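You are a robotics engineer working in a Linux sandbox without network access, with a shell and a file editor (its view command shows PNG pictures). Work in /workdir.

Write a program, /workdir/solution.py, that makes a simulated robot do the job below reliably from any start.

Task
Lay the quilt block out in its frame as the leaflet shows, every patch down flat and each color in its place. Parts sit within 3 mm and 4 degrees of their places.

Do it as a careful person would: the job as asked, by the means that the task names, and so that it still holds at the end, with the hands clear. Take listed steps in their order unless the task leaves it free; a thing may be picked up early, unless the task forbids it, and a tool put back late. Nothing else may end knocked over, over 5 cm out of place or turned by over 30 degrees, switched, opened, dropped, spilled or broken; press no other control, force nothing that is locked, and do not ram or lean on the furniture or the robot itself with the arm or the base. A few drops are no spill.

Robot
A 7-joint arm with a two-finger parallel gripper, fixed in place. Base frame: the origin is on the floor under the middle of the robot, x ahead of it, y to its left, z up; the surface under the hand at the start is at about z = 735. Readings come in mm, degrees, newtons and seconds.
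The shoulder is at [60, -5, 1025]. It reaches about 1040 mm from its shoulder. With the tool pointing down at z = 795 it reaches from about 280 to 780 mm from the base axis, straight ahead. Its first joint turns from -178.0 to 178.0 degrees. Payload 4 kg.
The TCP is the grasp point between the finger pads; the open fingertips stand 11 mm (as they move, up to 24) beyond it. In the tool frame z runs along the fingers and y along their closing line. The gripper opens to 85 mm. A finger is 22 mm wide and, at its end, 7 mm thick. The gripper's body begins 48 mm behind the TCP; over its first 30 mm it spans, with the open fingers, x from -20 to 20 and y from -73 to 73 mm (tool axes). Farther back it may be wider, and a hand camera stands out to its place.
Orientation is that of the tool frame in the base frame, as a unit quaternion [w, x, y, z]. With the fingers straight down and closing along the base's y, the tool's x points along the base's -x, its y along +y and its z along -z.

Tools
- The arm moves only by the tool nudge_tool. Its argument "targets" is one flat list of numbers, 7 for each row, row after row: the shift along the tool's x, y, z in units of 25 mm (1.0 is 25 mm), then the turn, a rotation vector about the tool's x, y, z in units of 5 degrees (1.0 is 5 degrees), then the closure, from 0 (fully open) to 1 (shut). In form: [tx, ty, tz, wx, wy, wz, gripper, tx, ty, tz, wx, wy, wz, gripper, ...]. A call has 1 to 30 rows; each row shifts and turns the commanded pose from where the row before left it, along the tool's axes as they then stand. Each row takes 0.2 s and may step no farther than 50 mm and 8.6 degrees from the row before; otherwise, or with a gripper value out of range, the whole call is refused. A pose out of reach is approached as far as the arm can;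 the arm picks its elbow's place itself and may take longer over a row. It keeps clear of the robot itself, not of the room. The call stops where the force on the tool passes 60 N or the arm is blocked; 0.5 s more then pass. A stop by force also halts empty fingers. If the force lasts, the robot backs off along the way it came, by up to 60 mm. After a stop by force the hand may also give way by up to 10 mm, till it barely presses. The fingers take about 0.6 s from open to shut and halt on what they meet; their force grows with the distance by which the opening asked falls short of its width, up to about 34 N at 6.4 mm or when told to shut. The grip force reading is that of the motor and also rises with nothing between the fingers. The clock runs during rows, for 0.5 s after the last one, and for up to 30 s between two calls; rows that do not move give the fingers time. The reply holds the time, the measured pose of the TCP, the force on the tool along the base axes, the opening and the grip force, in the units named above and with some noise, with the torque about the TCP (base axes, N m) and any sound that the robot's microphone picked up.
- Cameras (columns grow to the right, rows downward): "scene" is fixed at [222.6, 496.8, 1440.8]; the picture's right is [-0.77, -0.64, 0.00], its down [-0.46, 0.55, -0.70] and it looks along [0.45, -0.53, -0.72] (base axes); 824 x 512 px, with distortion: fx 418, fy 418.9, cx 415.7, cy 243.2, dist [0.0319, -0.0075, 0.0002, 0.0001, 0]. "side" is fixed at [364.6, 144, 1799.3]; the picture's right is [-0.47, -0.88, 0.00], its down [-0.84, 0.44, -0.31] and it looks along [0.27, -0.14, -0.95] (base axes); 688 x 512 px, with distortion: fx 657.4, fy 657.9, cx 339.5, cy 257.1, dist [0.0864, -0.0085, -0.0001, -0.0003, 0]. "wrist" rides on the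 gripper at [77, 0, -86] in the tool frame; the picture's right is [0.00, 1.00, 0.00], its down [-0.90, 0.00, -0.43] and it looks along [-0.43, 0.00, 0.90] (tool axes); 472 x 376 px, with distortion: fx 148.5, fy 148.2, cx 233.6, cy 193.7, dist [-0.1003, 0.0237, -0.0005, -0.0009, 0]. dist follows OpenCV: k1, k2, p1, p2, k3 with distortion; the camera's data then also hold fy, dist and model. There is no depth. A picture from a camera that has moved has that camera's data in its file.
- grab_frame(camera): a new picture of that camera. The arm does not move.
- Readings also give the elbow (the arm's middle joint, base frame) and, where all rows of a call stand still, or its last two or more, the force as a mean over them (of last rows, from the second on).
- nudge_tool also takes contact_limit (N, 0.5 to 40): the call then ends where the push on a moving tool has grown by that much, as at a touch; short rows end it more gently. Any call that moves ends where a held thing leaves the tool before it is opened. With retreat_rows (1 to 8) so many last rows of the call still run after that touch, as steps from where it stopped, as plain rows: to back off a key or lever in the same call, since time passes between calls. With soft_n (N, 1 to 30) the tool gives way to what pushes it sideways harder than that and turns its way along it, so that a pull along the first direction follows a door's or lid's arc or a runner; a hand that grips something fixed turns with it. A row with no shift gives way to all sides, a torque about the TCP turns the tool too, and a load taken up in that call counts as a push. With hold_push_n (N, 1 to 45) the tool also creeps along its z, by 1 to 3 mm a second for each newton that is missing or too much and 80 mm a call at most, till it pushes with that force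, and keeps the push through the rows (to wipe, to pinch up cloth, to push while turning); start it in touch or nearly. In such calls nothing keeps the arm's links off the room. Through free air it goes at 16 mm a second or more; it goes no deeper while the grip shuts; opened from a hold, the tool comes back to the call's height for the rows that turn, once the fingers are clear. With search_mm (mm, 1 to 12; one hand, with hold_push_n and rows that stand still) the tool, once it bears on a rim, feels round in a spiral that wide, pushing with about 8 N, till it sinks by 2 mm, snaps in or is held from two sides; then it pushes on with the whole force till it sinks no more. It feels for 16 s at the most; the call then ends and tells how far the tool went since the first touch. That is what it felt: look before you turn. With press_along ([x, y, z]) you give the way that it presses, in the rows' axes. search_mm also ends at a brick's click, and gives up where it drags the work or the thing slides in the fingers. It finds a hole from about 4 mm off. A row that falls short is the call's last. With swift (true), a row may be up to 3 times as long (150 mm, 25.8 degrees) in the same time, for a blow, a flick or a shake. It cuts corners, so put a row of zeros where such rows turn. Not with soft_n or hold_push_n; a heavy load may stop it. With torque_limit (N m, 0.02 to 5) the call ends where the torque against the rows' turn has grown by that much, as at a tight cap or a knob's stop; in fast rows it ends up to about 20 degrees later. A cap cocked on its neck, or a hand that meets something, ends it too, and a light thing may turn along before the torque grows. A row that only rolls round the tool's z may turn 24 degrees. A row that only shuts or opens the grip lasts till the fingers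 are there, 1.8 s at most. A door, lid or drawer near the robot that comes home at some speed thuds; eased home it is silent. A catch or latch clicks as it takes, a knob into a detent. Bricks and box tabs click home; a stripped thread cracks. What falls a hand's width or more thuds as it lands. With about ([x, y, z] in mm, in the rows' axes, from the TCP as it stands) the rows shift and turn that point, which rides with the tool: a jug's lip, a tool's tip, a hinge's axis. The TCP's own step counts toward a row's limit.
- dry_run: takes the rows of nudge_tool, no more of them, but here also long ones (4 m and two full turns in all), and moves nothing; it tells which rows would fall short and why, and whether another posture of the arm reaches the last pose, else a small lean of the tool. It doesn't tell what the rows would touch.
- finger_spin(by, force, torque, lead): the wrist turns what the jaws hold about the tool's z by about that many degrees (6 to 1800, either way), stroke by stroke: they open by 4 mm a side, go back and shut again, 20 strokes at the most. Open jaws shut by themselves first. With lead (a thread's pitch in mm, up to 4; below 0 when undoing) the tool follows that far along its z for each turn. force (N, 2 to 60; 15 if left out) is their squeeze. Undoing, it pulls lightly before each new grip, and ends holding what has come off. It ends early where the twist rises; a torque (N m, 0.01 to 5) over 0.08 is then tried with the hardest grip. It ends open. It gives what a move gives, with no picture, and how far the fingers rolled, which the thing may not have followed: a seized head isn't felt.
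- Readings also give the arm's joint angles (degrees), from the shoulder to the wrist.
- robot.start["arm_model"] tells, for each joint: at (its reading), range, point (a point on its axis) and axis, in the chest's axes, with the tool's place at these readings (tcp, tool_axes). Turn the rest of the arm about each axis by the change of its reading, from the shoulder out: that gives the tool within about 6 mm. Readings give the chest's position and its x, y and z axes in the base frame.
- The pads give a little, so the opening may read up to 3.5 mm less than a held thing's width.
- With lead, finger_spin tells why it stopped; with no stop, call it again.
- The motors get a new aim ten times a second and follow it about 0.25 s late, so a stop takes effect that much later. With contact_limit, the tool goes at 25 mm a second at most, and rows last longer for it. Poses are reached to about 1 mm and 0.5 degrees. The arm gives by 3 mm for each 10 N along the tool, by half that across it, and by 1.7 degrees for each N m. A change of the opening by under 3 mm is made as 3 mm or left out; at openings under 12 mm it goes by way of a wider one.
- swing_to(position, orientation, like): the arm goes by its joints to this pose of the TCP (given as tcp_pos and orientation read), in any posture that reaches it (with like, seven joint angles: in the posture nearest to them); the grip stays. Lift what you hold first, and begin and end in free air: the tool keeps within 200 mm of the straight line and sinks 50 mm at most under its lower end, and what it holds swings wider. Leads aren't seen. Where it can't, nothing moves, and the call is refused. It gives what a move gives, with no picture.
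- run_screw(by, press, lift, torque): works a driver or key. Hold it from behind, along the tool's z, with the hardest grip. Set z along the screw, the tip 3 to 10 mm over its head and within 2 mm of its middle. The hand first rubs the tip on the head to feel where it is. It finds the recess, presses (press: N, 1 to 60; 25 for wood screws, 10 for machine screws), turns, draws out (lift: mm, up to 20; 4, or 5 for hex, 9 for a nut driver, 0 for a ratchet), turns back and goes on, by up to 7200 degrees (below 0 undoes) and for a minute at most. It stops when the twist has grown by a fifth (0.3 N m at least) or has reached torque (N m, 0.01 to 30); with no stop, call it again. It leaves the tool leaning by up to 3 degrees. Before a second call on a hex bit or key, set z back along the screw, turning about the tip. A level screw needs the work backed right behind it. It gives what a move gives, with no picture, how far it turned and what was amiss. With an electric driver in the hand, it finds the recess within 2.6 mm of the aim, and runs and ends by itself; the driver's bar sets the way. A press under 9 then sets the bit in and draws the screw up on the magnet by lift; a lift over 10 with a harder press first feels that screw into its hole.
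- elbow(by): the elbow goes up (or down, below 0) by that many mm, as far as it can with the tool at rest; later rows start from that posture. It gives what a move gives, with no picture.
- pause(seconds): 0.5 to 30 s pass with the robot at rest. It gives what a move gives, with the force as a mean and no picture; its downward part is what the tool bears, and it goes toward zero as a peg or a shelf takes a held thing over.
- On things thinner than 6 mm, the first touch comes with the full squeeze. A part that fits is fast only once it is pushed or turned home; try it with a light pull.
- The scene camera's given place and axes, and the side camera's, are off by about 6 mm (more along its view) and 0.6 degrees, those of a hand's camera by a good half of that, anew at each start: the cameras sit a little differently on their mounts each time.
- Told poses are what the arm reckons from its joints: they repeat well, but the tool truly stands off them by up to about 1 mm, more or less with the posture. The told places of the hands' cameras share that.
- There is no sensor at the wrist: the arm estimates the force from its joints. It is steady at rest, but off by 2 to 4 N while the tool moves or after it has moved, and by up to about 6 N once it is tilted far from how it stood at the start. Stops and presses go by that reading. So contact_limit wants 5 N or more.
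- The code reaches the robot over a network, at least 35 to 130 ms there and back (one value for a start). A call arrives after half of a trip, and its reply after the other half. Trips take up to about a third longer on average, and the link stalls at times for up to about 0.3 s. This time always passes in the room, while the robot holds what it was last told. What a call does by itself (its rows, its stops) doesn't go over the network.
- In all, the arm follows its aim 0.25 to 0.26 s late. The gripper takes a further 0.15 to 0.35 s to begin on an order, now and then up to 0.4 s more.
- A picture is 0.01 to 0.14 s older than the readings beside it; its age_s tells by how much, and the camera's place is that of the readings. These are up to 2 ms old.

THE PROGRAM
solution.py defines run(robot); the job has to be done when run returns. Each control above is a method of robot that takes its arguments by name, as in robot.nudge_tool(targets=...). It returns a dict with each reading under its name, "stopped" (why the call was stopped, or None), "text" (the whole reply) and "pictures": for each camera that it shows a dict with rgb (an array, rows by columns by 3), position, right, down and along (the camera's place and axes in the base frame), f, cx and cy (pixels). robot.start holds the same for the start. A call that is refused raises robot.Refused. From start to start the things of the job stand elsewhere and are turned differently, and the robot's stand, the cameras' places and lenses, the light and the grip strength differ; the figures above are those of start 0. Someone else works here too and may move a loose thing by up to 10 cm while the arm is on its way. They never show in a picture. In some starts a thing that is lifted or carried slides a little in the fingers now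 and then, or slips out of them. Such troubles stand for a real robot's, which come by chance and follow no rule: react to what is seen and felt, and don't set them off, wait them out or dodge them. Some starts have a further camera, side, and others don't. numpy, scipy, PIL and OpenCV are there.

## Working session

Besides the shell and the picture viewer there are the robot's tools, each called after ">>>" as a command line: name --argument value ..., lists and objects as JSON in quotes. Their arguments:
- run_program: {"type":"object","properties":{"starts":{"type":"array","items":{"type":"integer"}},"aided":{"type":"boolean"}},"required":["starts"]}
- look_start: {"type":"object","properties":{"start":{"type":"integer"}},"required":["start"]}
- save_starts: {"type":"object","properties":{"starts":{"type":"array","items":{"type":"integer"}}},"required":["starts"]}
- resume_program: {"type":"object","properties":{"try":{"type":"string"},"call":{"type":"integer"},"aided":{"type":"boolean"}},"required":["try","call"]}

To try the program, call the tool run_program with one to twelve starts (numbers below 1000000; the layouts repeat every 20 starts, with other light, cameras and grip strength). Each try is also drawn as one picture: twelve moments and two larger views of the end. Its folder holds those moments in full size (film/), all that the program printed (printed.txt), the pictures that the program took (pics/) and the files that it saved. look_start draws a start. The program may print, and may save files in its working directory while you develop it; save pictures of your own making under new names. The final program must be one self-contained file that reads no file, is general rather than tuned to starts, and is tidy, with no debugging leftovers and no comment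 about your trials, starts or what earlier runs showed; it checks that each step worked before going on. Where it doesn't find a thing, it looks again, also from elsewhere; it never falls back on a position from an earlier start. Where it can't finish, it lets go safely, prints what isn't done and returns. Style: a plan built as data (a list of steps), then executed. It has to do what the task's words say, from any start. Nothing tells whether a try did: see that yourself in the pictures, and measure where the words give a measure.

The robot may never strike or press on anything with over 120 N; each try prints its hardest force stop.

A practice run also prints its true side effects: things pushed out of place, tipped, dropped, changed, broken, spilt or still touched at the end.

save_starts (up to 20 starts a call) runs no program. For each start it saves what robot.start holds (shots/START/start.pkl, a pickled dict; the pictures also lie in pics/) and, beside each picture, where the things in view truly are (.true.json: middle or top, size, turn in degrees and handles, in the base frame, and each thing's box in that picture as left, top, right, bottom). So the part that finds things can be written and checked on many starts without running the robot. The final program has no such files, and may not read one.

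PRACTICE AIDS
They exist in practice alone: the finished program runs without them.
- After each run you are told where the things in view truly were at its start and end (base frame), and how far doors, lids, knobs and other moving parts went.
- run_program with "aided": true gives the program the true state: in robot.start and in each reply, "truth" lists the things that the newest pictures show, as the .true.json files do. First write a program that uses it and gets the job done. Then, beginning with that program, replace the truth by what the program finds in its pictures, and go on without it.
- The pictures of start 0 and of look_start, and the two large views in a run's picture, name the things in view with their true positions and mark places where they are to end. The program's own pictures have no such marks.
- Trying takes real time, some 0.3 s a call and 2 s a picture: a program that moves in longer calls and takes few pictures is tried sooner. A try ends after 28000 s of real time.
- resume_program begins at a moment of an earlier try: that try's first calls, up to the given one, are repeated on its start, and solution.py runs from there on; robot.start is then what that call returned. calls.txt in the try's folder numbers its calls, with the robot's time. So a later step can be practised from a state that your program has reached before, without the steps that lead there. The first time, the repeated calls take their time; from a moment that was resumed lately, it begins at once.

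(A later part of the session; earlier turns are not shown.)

View /workdir/v/a.png

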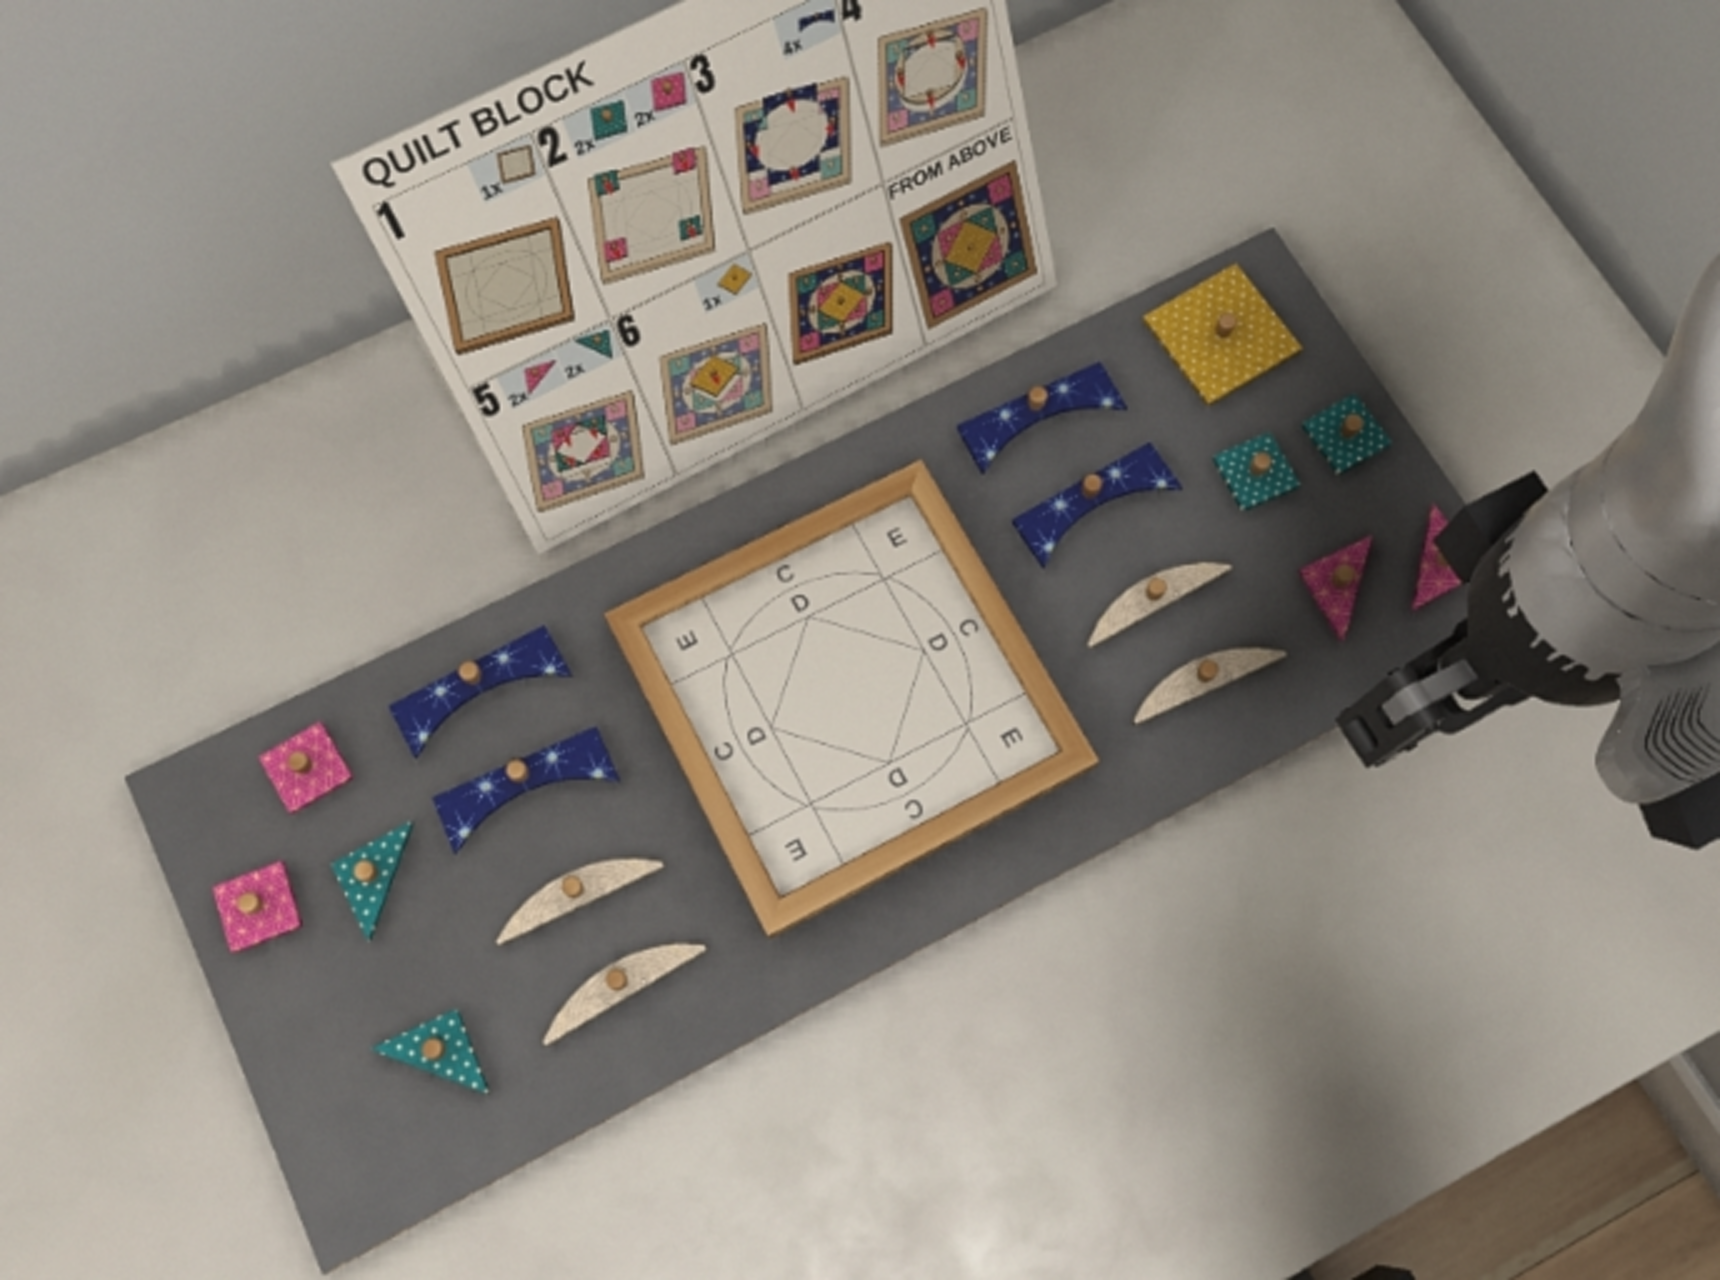

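View /workdir/v/b.png

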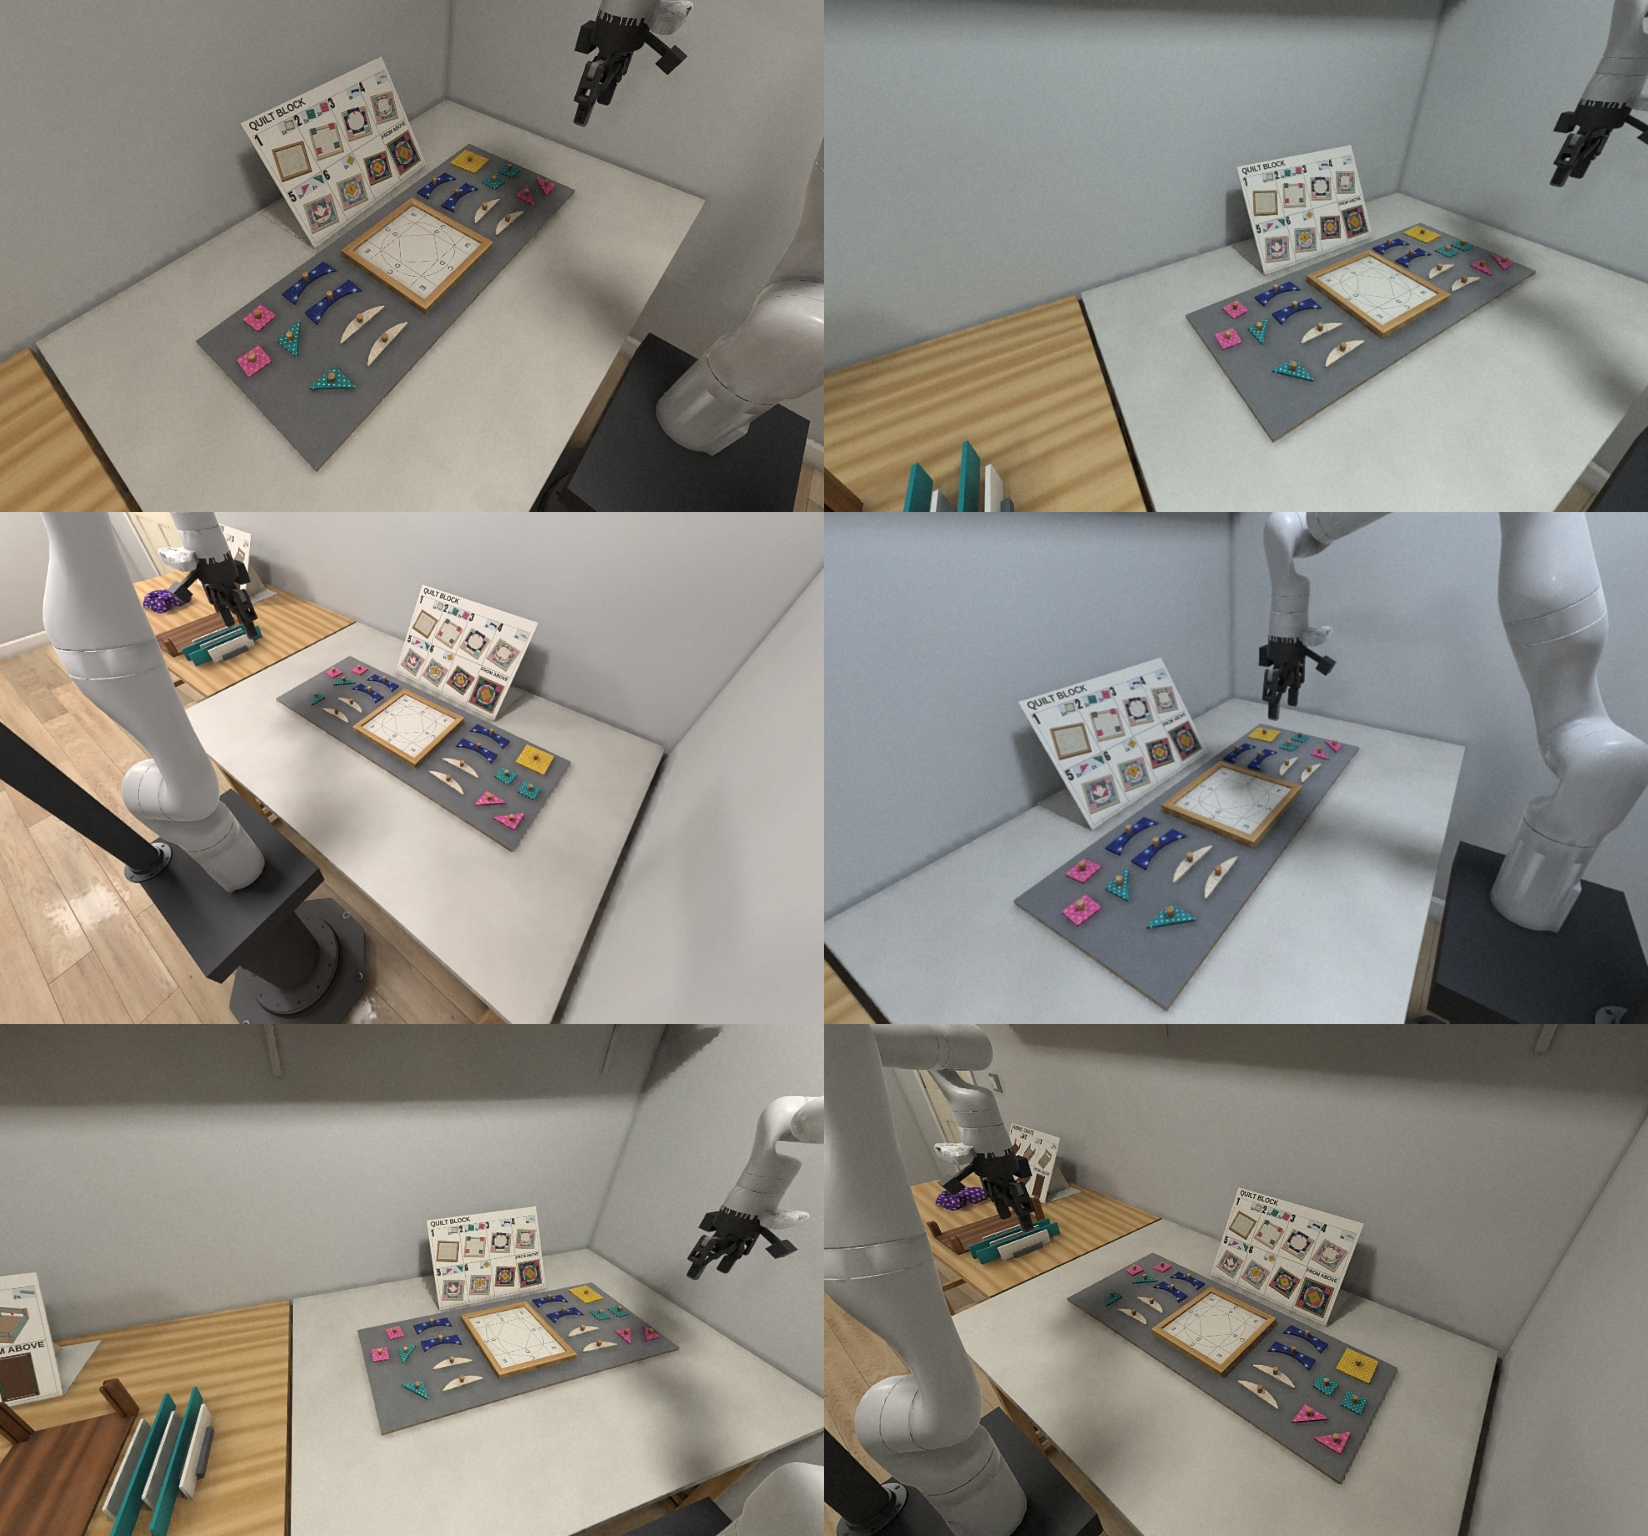

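```bash
cd /workdir; python3 -c "
import json
for s in range(10):
    th={}
    for c in ['side','scene','wrist']:
        for t in json.load(open(f'shots/{s}/pics/000_{c}.true.json'))['things']:
            th[(t['name'],tuple(t['centre']))]=t
    print('---',s,len(th))
    for k in sorted(th): 
        t=th[k]; print('  ',t['name'],t['centre'],t['size'],t['yaw'],t['foot_top_z'],[kk for kk in t if kk not in ('name','centre','size','yaw','tilt','foot_top_z','box')])
" | cut -c1-140
```

```text
--- 0 16
   block frame [630.0, 0.0, 754.0] [240.0, 240.0, 20.0] -90.0 [744.0, 764.0] []
   corner square patch [640.0, -325.0, 755.0] [44.0, 44.0, 23.0] -94.0 [744.0, 767.0] []
   corner square patch [680.0, 395.0, 755.0] [44.0, 44.0, 23.0] -96.0 [744.0, 767.0] []
   corner square patch [750.0, 335.0, 755.0] [44.0, 44.0, 23.0] -85.0 [744.0, 767.0] []
   cream curve patch [531.0, -215.0, 755.0] [114.0, 23.0, 23.0] -93.0 [744.0, 767.0] []
   cream curve patch [531.0, 215.0, 755.0] [114.0, 23.0, 23.0] -87.0 [744.0, 767.0] []
   cream curve patch [596.0, -215.0, 755.0] [114.0, 23.0, 23.0] -88.0 [744.0, 767.0] []
   cream curve patch [596.0, 215.0, 755.0] [114.0, 23.0, 23.0] -92.0 [744.0, 767.0] []
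   large square patch [742.0, -360.0, 755.0] [80.0, 80.0, 23.0] -86.0 [744.0, 767.0] []
   navy arch patch [670.0, 216.0, 755.0] [114.0, 41.0, 23.0] -93.0 [744.0, 767.0] []
   navy arch patch [745.0, -214.0, 755.0] [114.0, 41.0, 23.0] -92.0 [744.0, 767.0] []
   navy arch patch [745.0, 215.0, 755.0] [114.0, 41.0, 23.0] -88.0 [744.0, 767.0] []
   triangle patch [534.0, -390.0, 755.0] [56.0, 56.0, 23.0] -178.0 [744.0, 767.0] []
   triangle patch [535.0, -339.0, 755.0] [56.0, 56.0, 23.0] -2.0 [744.0, 767.0] []
   triangle patch [536.0, 340.0, 755.0] [56.0, 56.0, 23.0] -93.0 [744.0, 767.0] []
   triangle patch [656.0, 316.0, 755.0] [56.0, 56.0, 23.0] 2.0 [744.0, 767.0] []
--- 1 16
   block frame [630.0, 0.0, 754.0] [240.0, 240.0, 20.0] -90.0 [744.0, 764.0] []
   corner square patch [640.0, -325.0, 755.0] [44.0, 44.0, 23.0] -94.0 [744.0, 767.0] []
   corner square patch [680.0, 395.0, 755.0] [44.0, 44.0, 23.0] -96.0 [744.0, 767.0] []
   corner square patch [750.0, 335.0, 755.0] [44.0, 44.0, 23.0] -85.0 [744.0, 767.0] []
   cream curve patch [531.0, -215.0, 755.0] [114.0, 23.0, 23.0] -93.0 [744.0, 767.0] []
   cream curve patch [531.0, 215.0, 755.0] [114.0, 23.0, 23.0] -87.0 [744.0, 767.0] []
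   cream curve patch [596.0, -215.0, 755.0] [114.0, 23.0, 23.0] -88.0 [744.0, 767.0] []
   cream curve patch [596.0, 215.0, 755.0] [114.0, 23.0, 23.0] -92.0 [744.0, 767.0] []
   large square patch [742.0, -360.0, 755.0] [80.0, 80.0, 23.0] -86.0 [744.0, 767.0] []
   navy arch patch [670.0, 216.0, 755.0] [114.0, 41.0, 23.0] -93.0 [744.0, 767.0] []
   navy arch patch [745.0, -214.0, 755.0] [114.0, 41.0, 23.0] -92.0 [744.0, 767.0] []
   navy arch patch [745.0, 215.0, 755.0] [114.0, 41.0, 23.0] -88.0 [744.0, 767.0] []
   triangle patch [534.0, -390.0, 755.0] [56.0, 56.0, 23.0] -178.0 [744.0, 767.0] []
   triangle patch [535.0, -339.0, 755.0] [56.0, 56.0, 23.0] -2.0 [744.0, 767.0] []
   triangle patch [536.0, 340.0, 755.0] [56.0, 56.0, 23.0] -93.0 [744.0, 767.0] []
   triangle patch [656.0, 316.0, 755.0] [56.0, 56.0, 23.0] 2.0 [744.0, 767.0] []
--- 2 16
   block frame [630.0, 0.0, 754.0] [240.0, 240.0, 20.0] -90.0 [744.0, 764.0] []
   corner square patch [640.0, -325.0, 755.0] [44.0, 44.0, 23.0] -94.0 [744.0, 767.0] []
   corner square patch [680.0, 395.0, 755.0] [44.0, 44.0, 23.0] -96.0 [744.0, 767.0] []
   corner square patch [750.0, 335.0, 755.0] [44.0, 44.0, 23.0] -85.0 [744.0, 767.0] []
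   cream curve patch [531.0, -215.0, 755.0] [114.0, 23.0, 23.0] -93.0 [744.0, 767.0] []
   cream curve patch [531.0, 215.0, 755.0] [114.0, 23.0, 23.0] -87.0 [744.0, 767.0] []
   cream curve patch [596.0, -215.0, 755.0] [114.0, 23.0, 23.0] -88.0 [744.0, 767.0] []
   cream curve patch [596.0, 215.0, 755.0] [114.0, 23.0, 23.0] -92.0 [744.0, 767.0] []
   large square patch [742.0, -360.0, 755.0] [80.0, 80.0, 23.0] -86.0 [744.0, 767.0] []
   navy arch patch [670.0, 216.0, 755.0] [114.0, 41.0, 23.0] -93.0 [744.0, 767.0] []
   navy arch patch [745.0, -214.0, 755.0] [114.0, 41.0, 23.0] -92.0 [744.0, 767.0] []
   navy arch patch [745.0, 215.0, 755.0] [114.0, 41.0, 23.0] -88.0 [744.0, 767.0] []
   triangle patch [534.0, -390.0, 755.0] [56.0, 56.0, 23.0] -178.0 [744.0, 767.0] []
   triangle patch [535.0, -339.0, 755.0] [56.0, 56.0, 23.0] -2.0 [744.0, 767.0] []
   triangle patch [536.0, 340.0, 755.0] [56.0, 56.0, 23.0] -93.0 [744.0, 767.0] []
   triangle patch [656.0, 316.0, 755.0] [56.0, 56.0, 23.0] 2.0 [744.0, 767.0] []
--- 3 16
   block frame [630.0, 0.0, 754.0] [240.0, 240.0, 20.0] -90.0 [744.0, 764.0] []
   corner square patch [640.0, -325.0, 755.0] [44.0, 44.0, 23.0] -94.0 [744.0, 767.0] []
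   corner square patch [680.0, 395.0, 755.0] [44.0, 44.0, 23.0] -96.0 [744.0, 767.0] []
   corner square patch [750.0, 335.0, 755.0] [44.0, 44.0, 23.0] -85.0 [744.0, 767.0] []
   cream curve patch [531.0, -215.0, 755.0] [114.0, 23.0, 23.0] -93.0 [744.0, 767.0] []
   cream curve patch [531.0, 215.0, 755.0] [114.0, 23.0, 23.0] -87.0 [744.0, 767.0] []
   cream curve patch [596.0, -215.0, 755.0] [114.0, 23.0, 23.0] -88.0 [744.0, 767.0] []
   cream curve patch [596.0, 215.0, 755.0] [114.0, 23.0, 23.0] -92.0 [744.0, 767.0] []
   large square patch [742.0, -360.0, 755.0] [80.0, 80.0, 23.0] -86.0 [744.0, 767.0] []
   navy arch patch [670.0, 216.0, 755.0] [114.0, 41.0, 23.0] -93.0 [744.0, 767.0] []
   navy arch patch [745.0, -214.0, 755.0] [114.0, 41.0, 23.0] -92.0 [744.0, 767.0] []
   navy arch patch [745.0, 215.0, 755.0] [114.0, 41.0, 23.0] -88.0 [744.0, 767.0] []
   triangle patch [534.0, -390.0, 755.0] [56.0, 56.0, 23.0] -178.0 [744.0, 767.0] []
   triangle patch [535.0, -339.0, 755.0] [56.0, 56.0, 23.0] -2.0 [744.0, 767.0] []
   triangle patch [536.0, 340.0, 755.0] [56.0, 56.0, 23.0] -93.0 [744.0, 767.0] []
   triangle patch [656.0, 316.0, 755.0] [56.0, 56.0, 23.0] 2.0 [744.0, 767.0] []
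--- 4 16
   block frame [630.0, 0.0, 754.0] [240.0, 240.0, 20.0] -90.0 [744.0, 764.0] []
   corner square patch [640.0, -325.0, 755.0] [44.0, 44.0, 23.0] -94.0 [744.0, 767.0] []
   corner square patch [680.0, 395.0, 755.0] [44.0, 44.0, 23.0] -96.0 [744.0, 767.0] []
   corner square patch [750.0, 335.0, 755.0] [44.0, 44.0, 23.0] -85.0 [744.0, 767.0] []
   cream curve patch [531.0, -215.0, 755.0] [114.0, 23.0, 23.0] -93.0 [744.0, 767.0] []
   cream curve patch [531.0, 215.0, 755.0] [114.0, 23.0, 23.0] -87.0 [744.0, 767.0] []
   cream curve patch [596.0, -215.0, 755.0] [114.0, 23.0, 23.0] -88.0 [744.0, 767.0] []
   cream curve patch [596.0, 215.0, 755.0] [114.0, 23.0, 23.0] -92.0 [744.0, 767.0] []
   large square patch [742.0, -360.0, 755.0] [80.0, 80.0, 23.0] -86.0 [744.0, 767.0] []
   navy arch patch [670.0, 216.0, 755.0] [114.0, 41.0, 23.0] -93.0 [744.0, 767.0] []
   navy arch patch [745.0, -214.0, 755.0] [114.0, 41.0, 23.0] -92.0 [744.0, 767.0] []
   navy arch patch [745.0, 215.0, 755.0] [114.0, 41.0, 23.0] -88.0 [744.0, 767.0] []
   triangle patch [534.0, -390.0, 755.0] [56.0, 56.0, 23.0] -178.0 [744.0, 767.0] []
   triangle patch [535.0, -339.0, 755.0] [56.0, 56.0, 23.0] -2.0 [744.0, 767.0] []
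   triangle patch [536.0, 340.0, 755.0] [56.0, 56.0, 23.0] -93.0 [744.0, 767.0] []
   triangle patch [656.0, 316.0, 755.0] [56.0, 56.0, 23.0] 2.0 [744.0, 767.0] []
--- 5 16
   block frame [630.0, 0.0, 754.0] [240.0, 240.0, 20.0] -90.0 [744.0, 764.0] []
   corner square patch [640.0, -325.0, 755.0] [44.0, 44.0, 23.0] -94.0 [744.0, 767.0] []
   corner square patch [680.0, 395.0, 755.0] [44.0, 44.0, 23.0] -96.0 [744.0, 767.0] []
   corner square patch [750.0, 335.0, 755.0] [44.0, 44.0, 23.0] -85.0 [744.0, 767.0] []
   cream curve patch [531.0, -215.0, 755.0] [114.0, 23.0, 23.0] -93.0 [744.0, 767.0] []
   cream curve patch [531.0, 215.0, 755.0] [114.0, 23.0, 23.0] -87.0 [744.0, 767.0] []
   cream curve patch [596.0, -215.0, 755.0] [114.0, 23.0, 23.0] -88.0 [744.0, 767.0] []
   cream curve patch [596.0, 215.0, 755.0] [114.0, 23.0, 23.0] -92.0 [744.0, 767.0] []
   large square patch [742.0, -360.0, 755.0] [80.0, 80.0, 23.0] -86.0 [744.0, 767.0] []
   navy arch patch [670.0, 216.0, 755.0] [114.0, 41.0, 23.0] -93.0 [744.0, 767.0] []
   navy arch patch [745.0, -214.0, 755.0] [114.0, 41.0, 23.0] -92.0 [744.0, 767.0] []
   navy arch patch [745.0, 215.0, 755.0] [114.0, 41.0, 23.0] -88.0 [744.0, 767.0] []
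   triangle patch [534.0, -390.0, 755.0] [56.0, 56.0, 23.0] -178.0 [744.0, 767.0] []
   triangle patch [535.0, -339.0, 755.0] [56.0, 56.0, 23.0] -2.0 [744.0, 767.0] []
   triangle patch [536.0, 340.0, 755.0] [56.0, 56.0, 23.0] -93.0 [744.0, 767.0] []
   triangle patch [656.0, 316.0, 755.0] [56.0, 56.0, 23.0] 2.0 [744.0, 767.0] []
--- 6 16
   block frame [630.0, 0.0, 754.0] [240.0, 240.0, 20.0] -90.0 [744.0, 764.0] []
   corner square patch [640.0, -325.0, 755.0] [44.0, 44.0, 23.0] -94.0 [744.0, 767.0] []
   corner square patch [680.0, 395.0, 755.0] [44.0, 44.0, 23.0] -96.0 [744.0, 767.0] []
   corner square patch [750.0, 335.0, 755.0] [44.0, 44.0, 23.0] -85.0 [744.0, 767.0] []
   cream curve patch [531.0, -215.0, 755.0] [114.0, 23.0, 23.0] -93.0 [744.0, 767.0] []
   cream curve patch [531.0, 215.0, 755.0] [114.0, 23.0, 23.0] -87.0 [744.0, 767.0] []
   cream curve patch [596.0, -215.0, 755.0] [114.0, 23.0, 23.0] -88.0 [744.0, 767.0] []
   cream curve patch [596.0, 215.0, 755.0] [114.0, 23.0, 23.0] -92.0 [744.0, 767.0] []
   large square patch [742.0, -360.0, 755.0] [80.0, 80.0, 23.0] -86.0 [744.0, 767.0] []
   navy arch patch [670.0, 216.0, 755.0] [114.0, 41.0, 23.0] -93.0 [744.0, 767.0] []
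   navy arch patch [745.0, -214.0, 755.0] [114.0, 41.0, 23.0] -92.0 [744.0, 767.0] []
   navy arch patch [745.0, 215.0, 755.0] [114.0, 41.0, 23.0] -88.0 [744.0, 767.0] []
   triangle patch [534.0, -390.0, 755.0] [56.0, 56.0, 23.0] -178.0 [744.0, 767.0] []
   triangle patch [535.0, -339.0, 755.0] [56.0, 56.0, 23.0] -2.0 [744.0, 767.0] []
   triangle patch [536.0, 340.0, 755.0] [56.0, 56.0, 23.0] -93.0 [744.0, 767.0] []
   triangle patch [656.0, 316.0, 755.0] [56.0, 56.0, 23.0] 2.0 [744.0, 767.0] []
--- 7 16
   block frame [627.0, -4.0, 754.0] [240.0, 240.0, 20.0] -89.0 [744.0, 764.0] []
   corner square patch [645.0, -329.0, 755.0] [44.0, 44.0, 23.0] -93.0 [744.0, 767.0] []
   corner square patch [667.0, 392.0, 755.0] [44.0, 44.0, 23.0] -95.0 [744.0, 767.0] []
   corner square patch [739.0, 334.0, 755.0] [44.0, 44.0, 23.0] -84.0 [744.0, 767.0] []
   cream curve patch [523.0, 209.0, 755.0] [114.0, 23.0, 23.0] -86.0 [744.0, 767.0] []
   cream curve patch [533.0, -221.0, 755.0] [114.0, 23.0, 23.0] -92.0 [744.0, 767.0] []
   cream curve patch [588.0, 210.0, 755.0] [114.0, 23.0, 23.0] -91.0 [744.0, 767.0] []
   cream curve patch [598.0, -220.0, 755.0] [114.0, 23.0, 23.0] -87.0 [744.0, 767.0] []
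   large square patch [748.0, -361.0, 755.0] [80.0, 80.0, 23.0] -85.0 [744.0, 767.0] []
   navy arch patch [662.0, 213.0, 755.0] [114.0, 41.0, 23.0] -92.0 [744.0, 767.0] []
   navy arch patch [737.0, 214.0, 755.0] [114.0, 41.0, 23.0] -87.0 [744.0, 767.0] []
   navy arch patch [747.0, -216.0, 755.0] [114.0, 41.0, 23.0] -91.0 [744.0, 767.0] []
   triangle patch [525.0, 334.0, 755.0] [56.0, 56.0, 23.0] -92.0 [744.0, 767.0] []
   triangle patch [541.0, -396.0, 755.0] [56.0, 56.0, 23.0] -177.0 [744.0, 767.0] []
   triangle patch [541.0, -345.0, 755.0] [56.0, 56.0, 23.0] -1.0 [744.0, 767.0] []
   triangle patch [645.0, 312.0, 755.0] [56.0, 56.0, 23.0] 3.0 [744.0, 767.0] []
--- 8 16
   block frame [630.0, 0.0, 754.0] [240.0, 240.0, 20.0] -90.0 [744.0, 764.0] []
   corner square patch [640.0, -325.0, 755.0] [44.0, 44.0, 23.0] -94.0 [744.0, 767.0] []
   corner square patch [680.0, 395.0, 755.0] [44.0, 44.0, 23.0] -96.0 [744.0, 767.0] []
   corner square patch [750.0, 335.0, 755.0] [44.0, 44.0, 23.0] -85.0 [744.0, 767.0] []
   cream curve patch [531.0, -215.0, 755.0] [114.0, 23.0, 23.0] -93.0 [744.0, 767.0] []
   cream curve patch [531.0, 215.0, 755.0] [114.0, 23.0, 23.0] -87.0 [744.0, 767.0] []
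   cream curve patch [596.0, -215.0, 755.0] [114.0, 23.0, 23.0] -88.0 [744.0, 767.0] []
   cream curve patch [596.0, 215.0, 755.0] [114.0, 23.0, 23.0] -92.0 [744.0, 767.0] []
   large square patch [742.0, -360.0, 755.0] [80.0, 80.0, 23.0] -86.0 [744.0, 767.0] []
   navy arch patch [670.0, 216.0, 755.0] [114.0, 41.0, 23.0] -93.0 [744.0, 767.0] []
   navy arch patch [745.0, -215.0, 755.0] [114.0, 41.0, 23.0] -92.0 [744.0, 767.0] []
   navy arch patch [745.0, 215.0, 755.0] [114.0, 41.0, 23.0] -88.0 [744.0, 767.0] []
   triangle patch [534.0, -390.0, 755.0] [56.0, 56.0, 23.0] -178.0 [744.0, 767.0] []
   triangle patch [535.0, -339.0, 755.0] [56.0, 56.0, 23.0] -2.0 [744.0, 767.0] []
   triangle patch [536.0, 340.0, 755.0] [56.0, 56.0, 23.0] -93.0 [744.0, 767.0] []
   triangle patch [656.0, 315.0, 755.0] [56.0, 56.0, 23.0] 2.0 [744.0, 767.0] []
--- 9 16
   block frame [630.0, 0.0, 754.0] [240.0, 240.0, 20.0] -90.0 [744.0, 764.0] []
   corner square patch [640.0, -325.0, 755.0] [44.0, 44.0, 23.0] -94.0 [744.0, 767.0] []
   corner square patch [680.0, 395.0, 755.0] [44.0, 44.0, 23.0] -96.0 [744.0, 767.0] []
   corner square patch [750.0, 335.0, 755.0] [44.0, 44.0, 23.0] -85.0 [744.0, 767.0] []
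   cream curve patch [531.0, -215.0, 755.0] [114.0, 23.0, 23.0] -93.0 [744.0, 767.0] []
   cream curve patch [531.0, 215.0, 755.0] [114.0, 23.0, 23.0] -87.0 [744.0, 767.0] []
   cream curve patch [596.0, -215.0, 755.0] [114.0, 23.0, 23.0] -88.0 [744.0, 767.0] []
   cream curve patch [596.0, 215.0, 755.0] [114.0, 23.0, 23.0] -92.0 [744.0, 767.0] []
   large square patch [742.0, -360.0, 755.0] [80.0, 80.0, 23.0] -86.0 [744.0, 767.0] []
   navy arch patch [670.0, 216.0, 755.0] [114.0, 41.0, 23.0] -93.0 [744.0, 767.0] []
   navy arch patch [745.0, -214.0, 755.0] [114.0, 41.0, 23.0] -92.0 [744.0, 767.0] []
   navy arch patch [745.0, 215.0, 755.0] [114.0, 41.0, 23.0] -88.0 [744.0, 767.0] []
   triangle patch [534.0, -390.0, 755.0] [56.0, 56.0, 23.0] -178.0 [744.0, 767.0] []
   triangle patch [535.0, -339.0, 755.0] [56.0, 56.0, 23.0] -2.0 [744.0, 767.0] []
   triangle patch [536.0, 340.0, 755.0] [56.0, 56.0, 23.0] -93.0 [744.0, 767.0] []
   triangle patch [656.0, 316.0, 755.0] [56.0, 56.0, 23.0] 2.0 [744.0, 767.0] []
```

```bash
cd /workdir; python3 -c "
import pickle, numpy as np, cv2
ims=[]
for s in range(10):
    d=pickle.load(open(f'shots/{s}/start.pkl','rb'))
    ims.append(d['pictures']['side']['rgb'])
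cv2.imwrite('v/b.png',np.vstack([np.hstack(ims[i:i+3]) for i in range(1,10,3)])[:,:,::-1])
"
```

```text
(no output)
```

View /workdir/v/b.png

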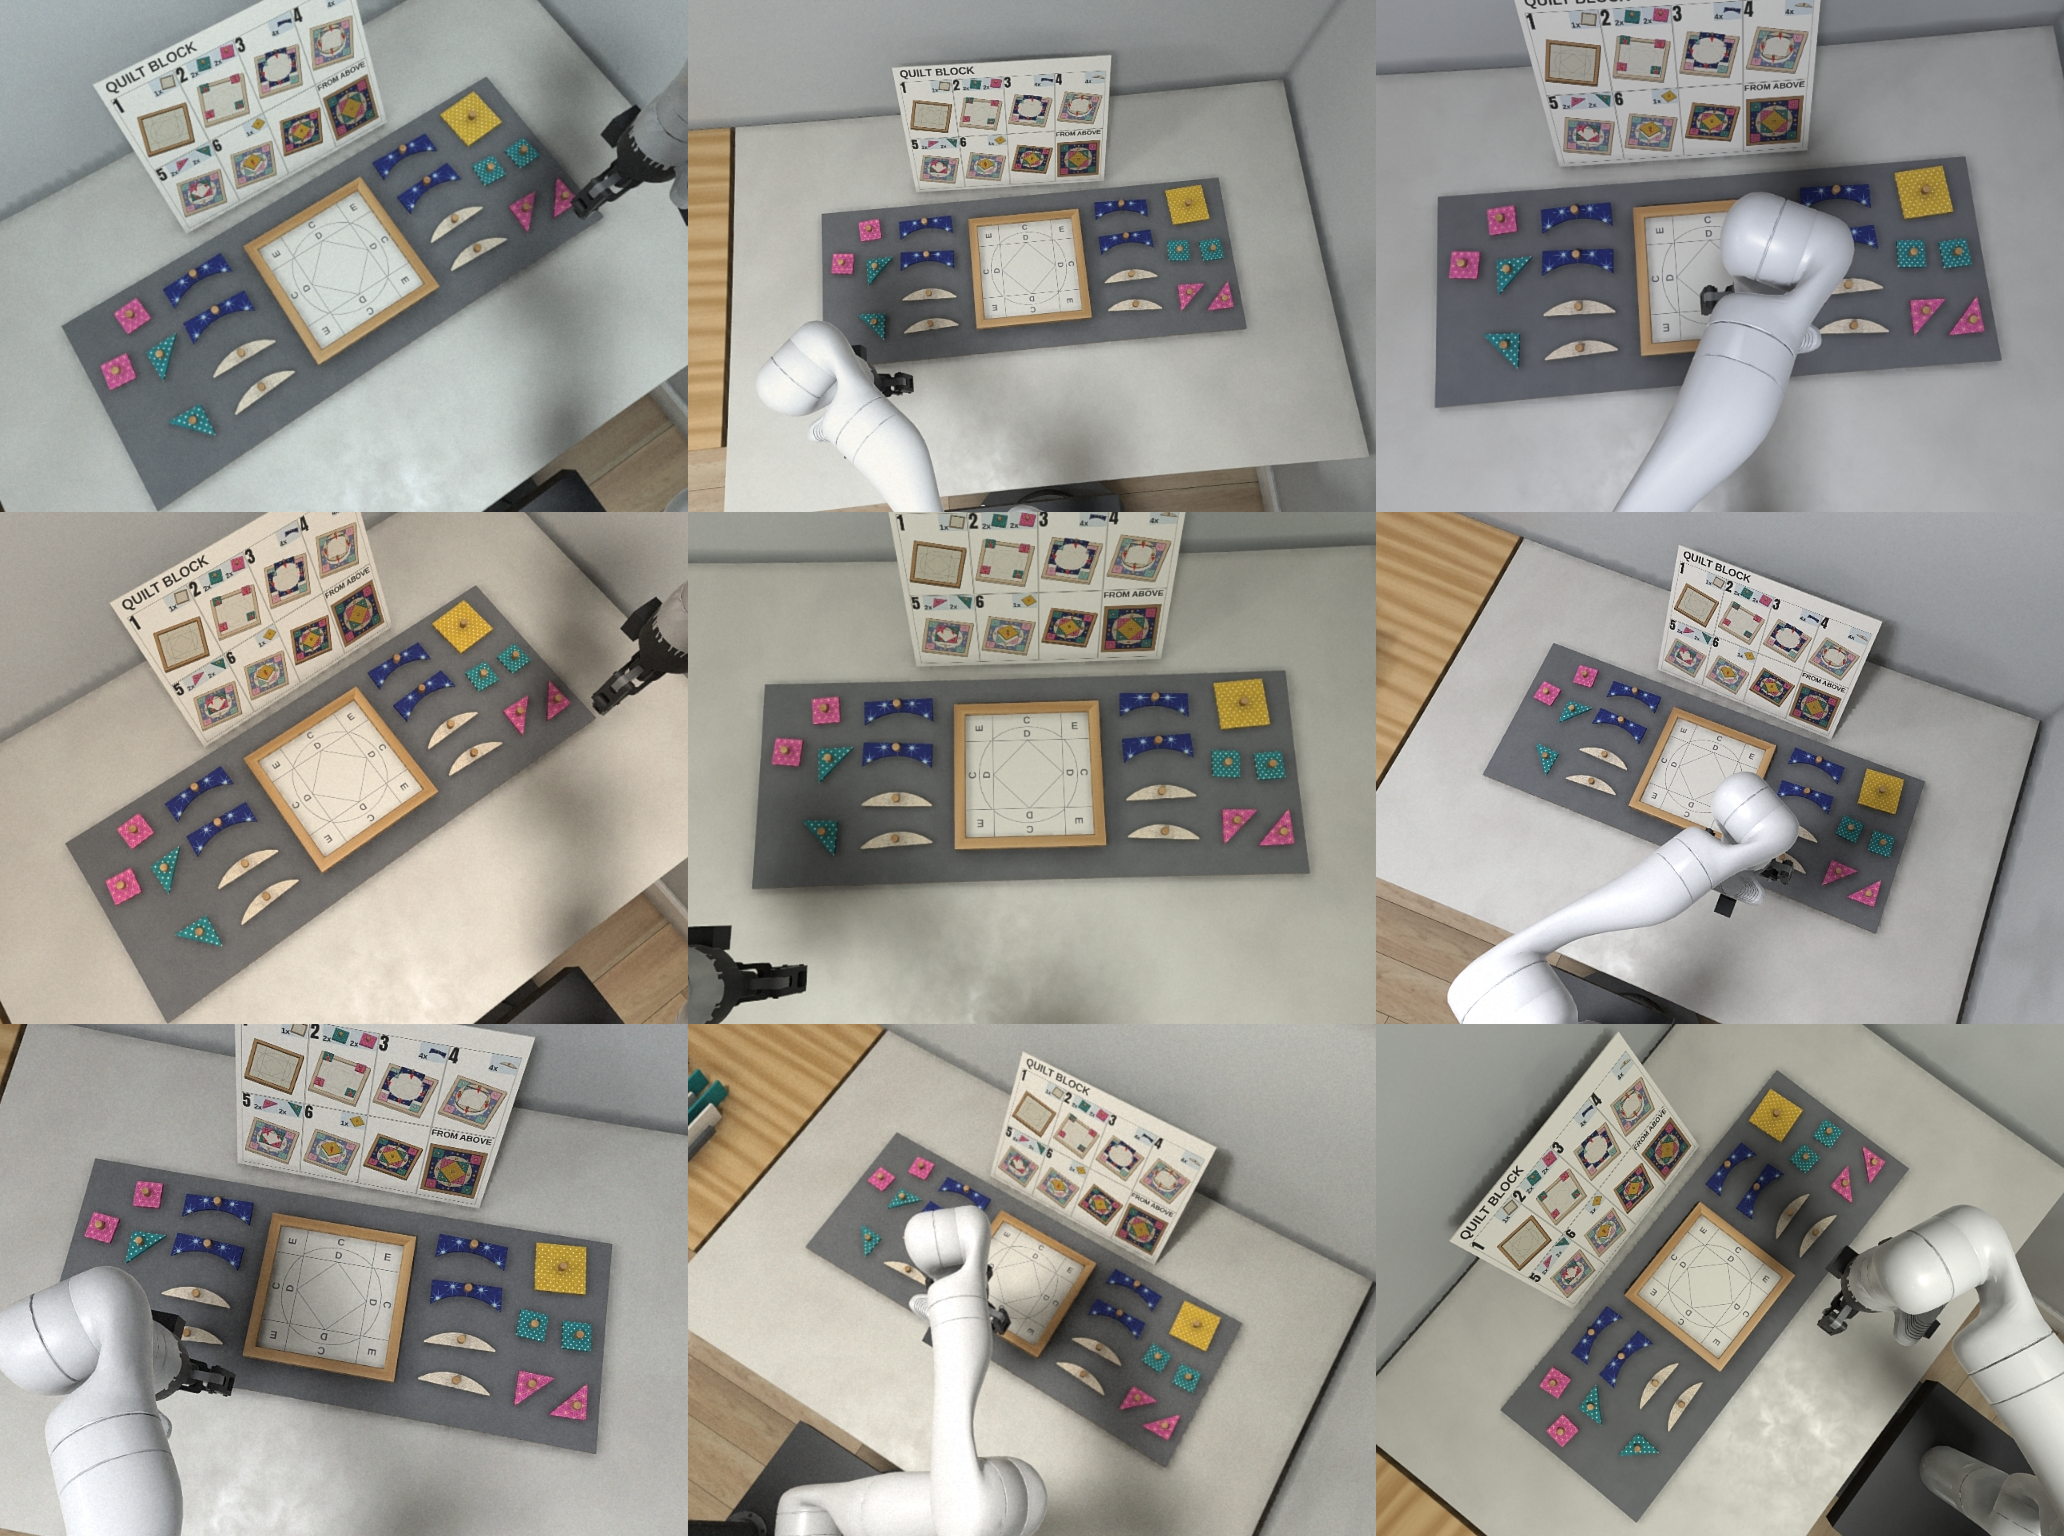

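```bash
cd /workdir; mkdir -p dev; cat > dev/base.py <<'EOF'
import numpy as np, pickle, time
from scipy.spatial.transform import Rotation as Rot
def quat_R(q): return Rot.from_quat([q[1],q[2],q[3],q[0]]).as_matrix()
def R_quat(R):
    x,y,z,w=Rot.from_matrix(R).as_quat(); return [w,x,y,z]
DOWN=np.diag([-1.,1.,-1.])
def Rz(d): return Rot.from_euler('z',d,degrees=True).as_matrix()
def Ry(d): return Rot.from_euler('y',d,degrees=True).as_matrix()
def tool(yaw,tilt=0): return Rz(yaw)@Ry(-tilt)@DOWN
class Arm:
    def __init__(s,robot):
        s.r=robot; s.g=0.; s.log=[]; s.take(robot.start)
    def take(s,rep):
        s.rep=rep; s.p=np.array(rep['tcp_pos'],float); s.R=quat_R(rep['orientation'])
    def rows(s,p,R,step=45,ang=8):
        rv=Rot.from_matrix(s.R.T@R).as_rotvec()
        n=max(1,int(np.ceil(max(np.linalg.norm(p-s.p)/step,np.degrees(np.linalg.norm(rv))/ang))))
        out=[];Rc=s.R
        for i in range(n):
            out+=list(Rc.T@(p-s.p)/n/25)+list(np.degrees(rv)/n/5)+[s.g]
            Rc=Rc@Rot.from_rotvec(rv/n).as_matrix()
        return [float(v) for v in out]
    def go(s,p,R,step=45,**k):
        p=np.array(p,float)
        rep=s.r.nudge_tool(targets=s.rows(p,R,step),**k); s.take(rep)
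        print('go',p.round(1),'err',(s.p-p).round(2),np.degrees(Rot.from_matrix(s.R@R.T).as_rotvec()).round(2),rep['stopped'],rep['joint angles'],rep['t'],list(rep.get('pictures',{})),rep['ft_force'])
        return rep
    def grip(s,g):
        s.g=g; rep=s.r.nudge_tool(targets=[0,0,0,0,0,0,g]); s.take(rep); print('grip',g,rep['width'],rep['grip_force'],rep['t']); return rep
    def snap(s,tag,cam='wrist'):
        rep=s.r.grab_frame(camera=cam)
        s.log.append(dict(tag=tag,p=s.p,R=s.R,pic=rep['pictures'][cam],rep={k:v for k,v in rep.items() if k!='pictures'},last={k:v for k,v in s.rep.items() if k!='pictures'}))
        return rep
    def save(s,name='log.pkl'): pickle.dump(s.log,open(name,'wb'))
EOF
cat > dev/e1.py <<'EOF'
def run(robot):
    a=Arm(robot)
    r=a.go([560,0,950],tool(0)); print(r['text']); print(r.keys())
    r=a.snap('high'); print(r['text']); print(r.keys())
    a.go([560,0,950],tool(0))
    a.go([560,0,950],tool(0))
    a.go([700,0,900],tool(0,40)); a.snap('leaf')
    a.go([770,-60,870],tool(0,50)); a.snap('leaf2')
    a.go([630,0,860],tool(0)); a.snap('f860')
    a.grip(0.7)
    a.snap('f860g')
    a.go([630,0,820],tool(0)); a.snap('f820')
    a.go([630,0,820],tool(0))
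    for yaw in (80,160,80,0,-70,0):
        a.go([630,0,820],tool(yaw)); a.snap('fy%d'%yaw)
    for (x,y) in [(560,215),(680,215),(560,340),(650,340),(560,-215),(690,-215),(560,-350),(660,-350)]:
        a.go([x,y,820],tool(0)); a.snap('p%d_%d'%(x,y))
    for t in (0,5,10,15):
        for p in ([742,-360,775],[742,-360,820]):
            r=robot.dry_run(targets=a.rows(np.array(p,float),tool(-28,t))); print(t,p,r['text'])
    a.save()
EOF
cat dev/base.py dev/e1.py > solution.py
```

```text
(no output)
```

>>> run_program --starts '[0]' --aided true

```text
start 0: the program ran to its end; ended at 44 s after 51 calls; force stops 0; side effects: none; picture: runs/002_start0/film.png
truly, at the start (base frame, mm): block frame middle [630.0, 0.0, 754.0], turned -90.0 degrees; large square patch middle [742.0, -360.0, 755.0], turned -86.0 degrees; triangle patch middle [656.0, 316.0, 755.0], turned 2.0 degrees; cream curve patch middle [596.0, 215.0, 755.0], turned -92.0 degrees; navy arch patch middle [745.0, 215.0, 755.0], turned -88.0 degrees; corner square patch middle [750.0, 335.0, 755.0], turned -85.0 degrees; triangle patch middle [535.0, -339.0, 755.0], turned -2.0 degrees; cream curve patch middle [531.0, 215.0, 755.0], turned -87.0 degrees; navy arch patch middle [670.0, 216.0, 755.0], turned -93.0 degrees; corner square patch middle [640.0, -325.0, 755.0], turned -94.0 degrees; triangle patch middle [536.0, 340.0, 755.0], turned -93.0 degrees; cream curve patch middle [596.0, -215.0, 755.0], turned -88.0 degrees; navy arch patch middle [745.0, -214.0, 755.0], turned -92.0 degrees; corner square patch middle [680.0, 395.0, 755.0], turned -96.0 degrees; triangle patch middle [534.0, -390.0, 755.0], turned -178.0 degrees; cream curve patch middle [531.0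, -215.0, 755.0], turned -93.0 degrees
truly, at the end (base frame, mm): block frame middle [630.0, 0.0, 754.0], turned -90.0 degrees; large square patch middle [742.0, -360.0, 755.0], turned -86.0 degrees; triangle patch middle [656.0, 316.0, 755.0], turned 2.0 degrees; cream curve patch middle [596.0, 215.0, 755.0], turned -92.0 degrees; navy arch patch middle [745.0, 215.0, 755.0], turned -88.0 degrees; corner square patch middle [750.0, 335.0, 755.0], turned -85.0 degrees; triangle patch middle [535.0, -339.0, 755.0], turned -2.0 degrees; cream curve patch middle [531.0, 215.0, 755.0], turned -87.0 degrees; navy arch patch middle [670.0, 216.0, 755.0], turned -93.0 degrees; corner square patch middle [640.0, -325.0, 755.0], turned -94.0 degrees; triangle patch middle [536.0, 340.0, 755.0], turned -93.0 degrees; cream curve patch middle [596.0, -215.0, 755.0], turned -88.0 degrees; navy arch patch middle [745.0, -214.0, 755.0], turned -92.0 degrees; corner square patch middle [680.0, 395.0, 755.0], turned -96.0 degrees; triangle patch middle [534.0, -390.0, 755.0], turned -178.0 degrees; cream curve patch middle [531.0, -215.0, 755.0], turned -93.0 degrees
78.2, -85.1, 102.3, -175.6] 27.6 [] [0.2, 1.4, 2.1]
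go [630.   0. 820.] err [ 0.1  0.1 -0.2] [ 0.46 -0.11  0.46] None [33.9, 79.9, 96.2, 78.8, -81.6, 98.2, -133.7] 29.5 [] [0.6, 2.4, 0.4]
go [560. 215. 820.] err [ 0.1 -0.1 -0.7] [-0.46 -0.11 -0.46] None [59.9, 81.2, 98.9, 84.8, -81.6, 99.2, -154.1] 31.5 [] [0.2, 0.7, 1.0]
go [680. 215. 820.] err [-0.3  1.1 -0.7] [0.   0.57 0.11] None [42.2, 81.0, 94.7, 51.8, -85.7, 99.9, -169.6] 32.8 [] [0.2, 0.0, 1.4]
go [560. 340. 820.] err [ 0.3 -0.7 -0.1] [ 0.23 -0.46  0.11] None [64.7, 81.2, 97.2, 70.1, -84.4, 99.4, -173.6] 34.4 [] [1.6, -1.2, 0.0]
go [650. 340. 820.] err [-71.2  -1.4  -0.3] [ 0.11 -0.34  0.11] None [61.8, 83.0, 100.1, 65.6, -87.9, 101.7, -175.2] 35.3 [] [-0.7, 2.4, 1.6]
go [ 560. -215.  820.] err [ 0.1 -0.3  0. ] [ 0.34 -0.11  0.23] None [13.1, 78.4, 95.1, 84.8, -79.1, 96.4, -107.0] 38.6 [] [-0.9, 0.7, 1.4]
go [ 690. -215.  820.] err [-1.1 -0.2 -0.7] [-0.11  0.34 -0.34] None [3.2, 79.8, 91.4, 49.3, -82.8, 97.8, -133.7] 40.2 [] [0.1, 2.4, 1.2]
go [ 560. -350.  820.] err [0.1 0.2 0.4] [ 0.   -0.34  0.23] None [-5.2, 79.0, 93.0, 68.1, -81.1, 96.7, -105.7] 41.9 [] [2.1, 0.7, 1.2]
go [ 660. -350.  820.] err [-0.3 -0.9 -0.7] [-0.11  0.46 -0.34] None [-14.1, 80.2, 90.3, 35.3, -84.0, 98.4, -130.6] 43.3 [] [-0.8, 1.2, 1.5]
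0 [742, -360, 775] would fall short: row 3, 4 (row 3: joint 4 at its end (1 is at the shoulder); short by 24.0 mm and 7.0 degrees; no clear posture reaches the last pose from here; it does with the tool turned by [9.0, -29.0, 0.0] degrees about the base axes)
0 [742, -360, 820] would fall short: row 3, 4 (row 3: joint 4 at its end (1 is at the shoulder); short by 23.0 mm and 7.0 degrees; no clear posture reaches the last pose from here; it does with the tool turned by [9.0, -29.0, 0.0] degrees about the base axes)
5 [742, -360, 775] would fall short: row 4 (row 4: joint 4, 7 at its end (1 is at the shoulder); short by 14.0 mm and 4.0 degrees; no clear posture reaches the last pose from here; it does with the tool turned by [-7.0, -13.0, 0.0] degrees about the base axes)
5 [742, -360, 820] would fall short: row 3, 4 (row 3: joint 4 at its end (1 is at the shoulder); short by 4.0 mm and 1.0 degrees; no clear posture reaches the last pose from here; it does with the tool turned by [-7.0, -13.0, 0.0] degrees about the base axes)
10 [742, -360, 775] every row is in reach
10 [742, -360, 820] every row is in reach
15 [742, -360, 775] every row is in reach
15 [742, -360, 820] every row is in reach
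```

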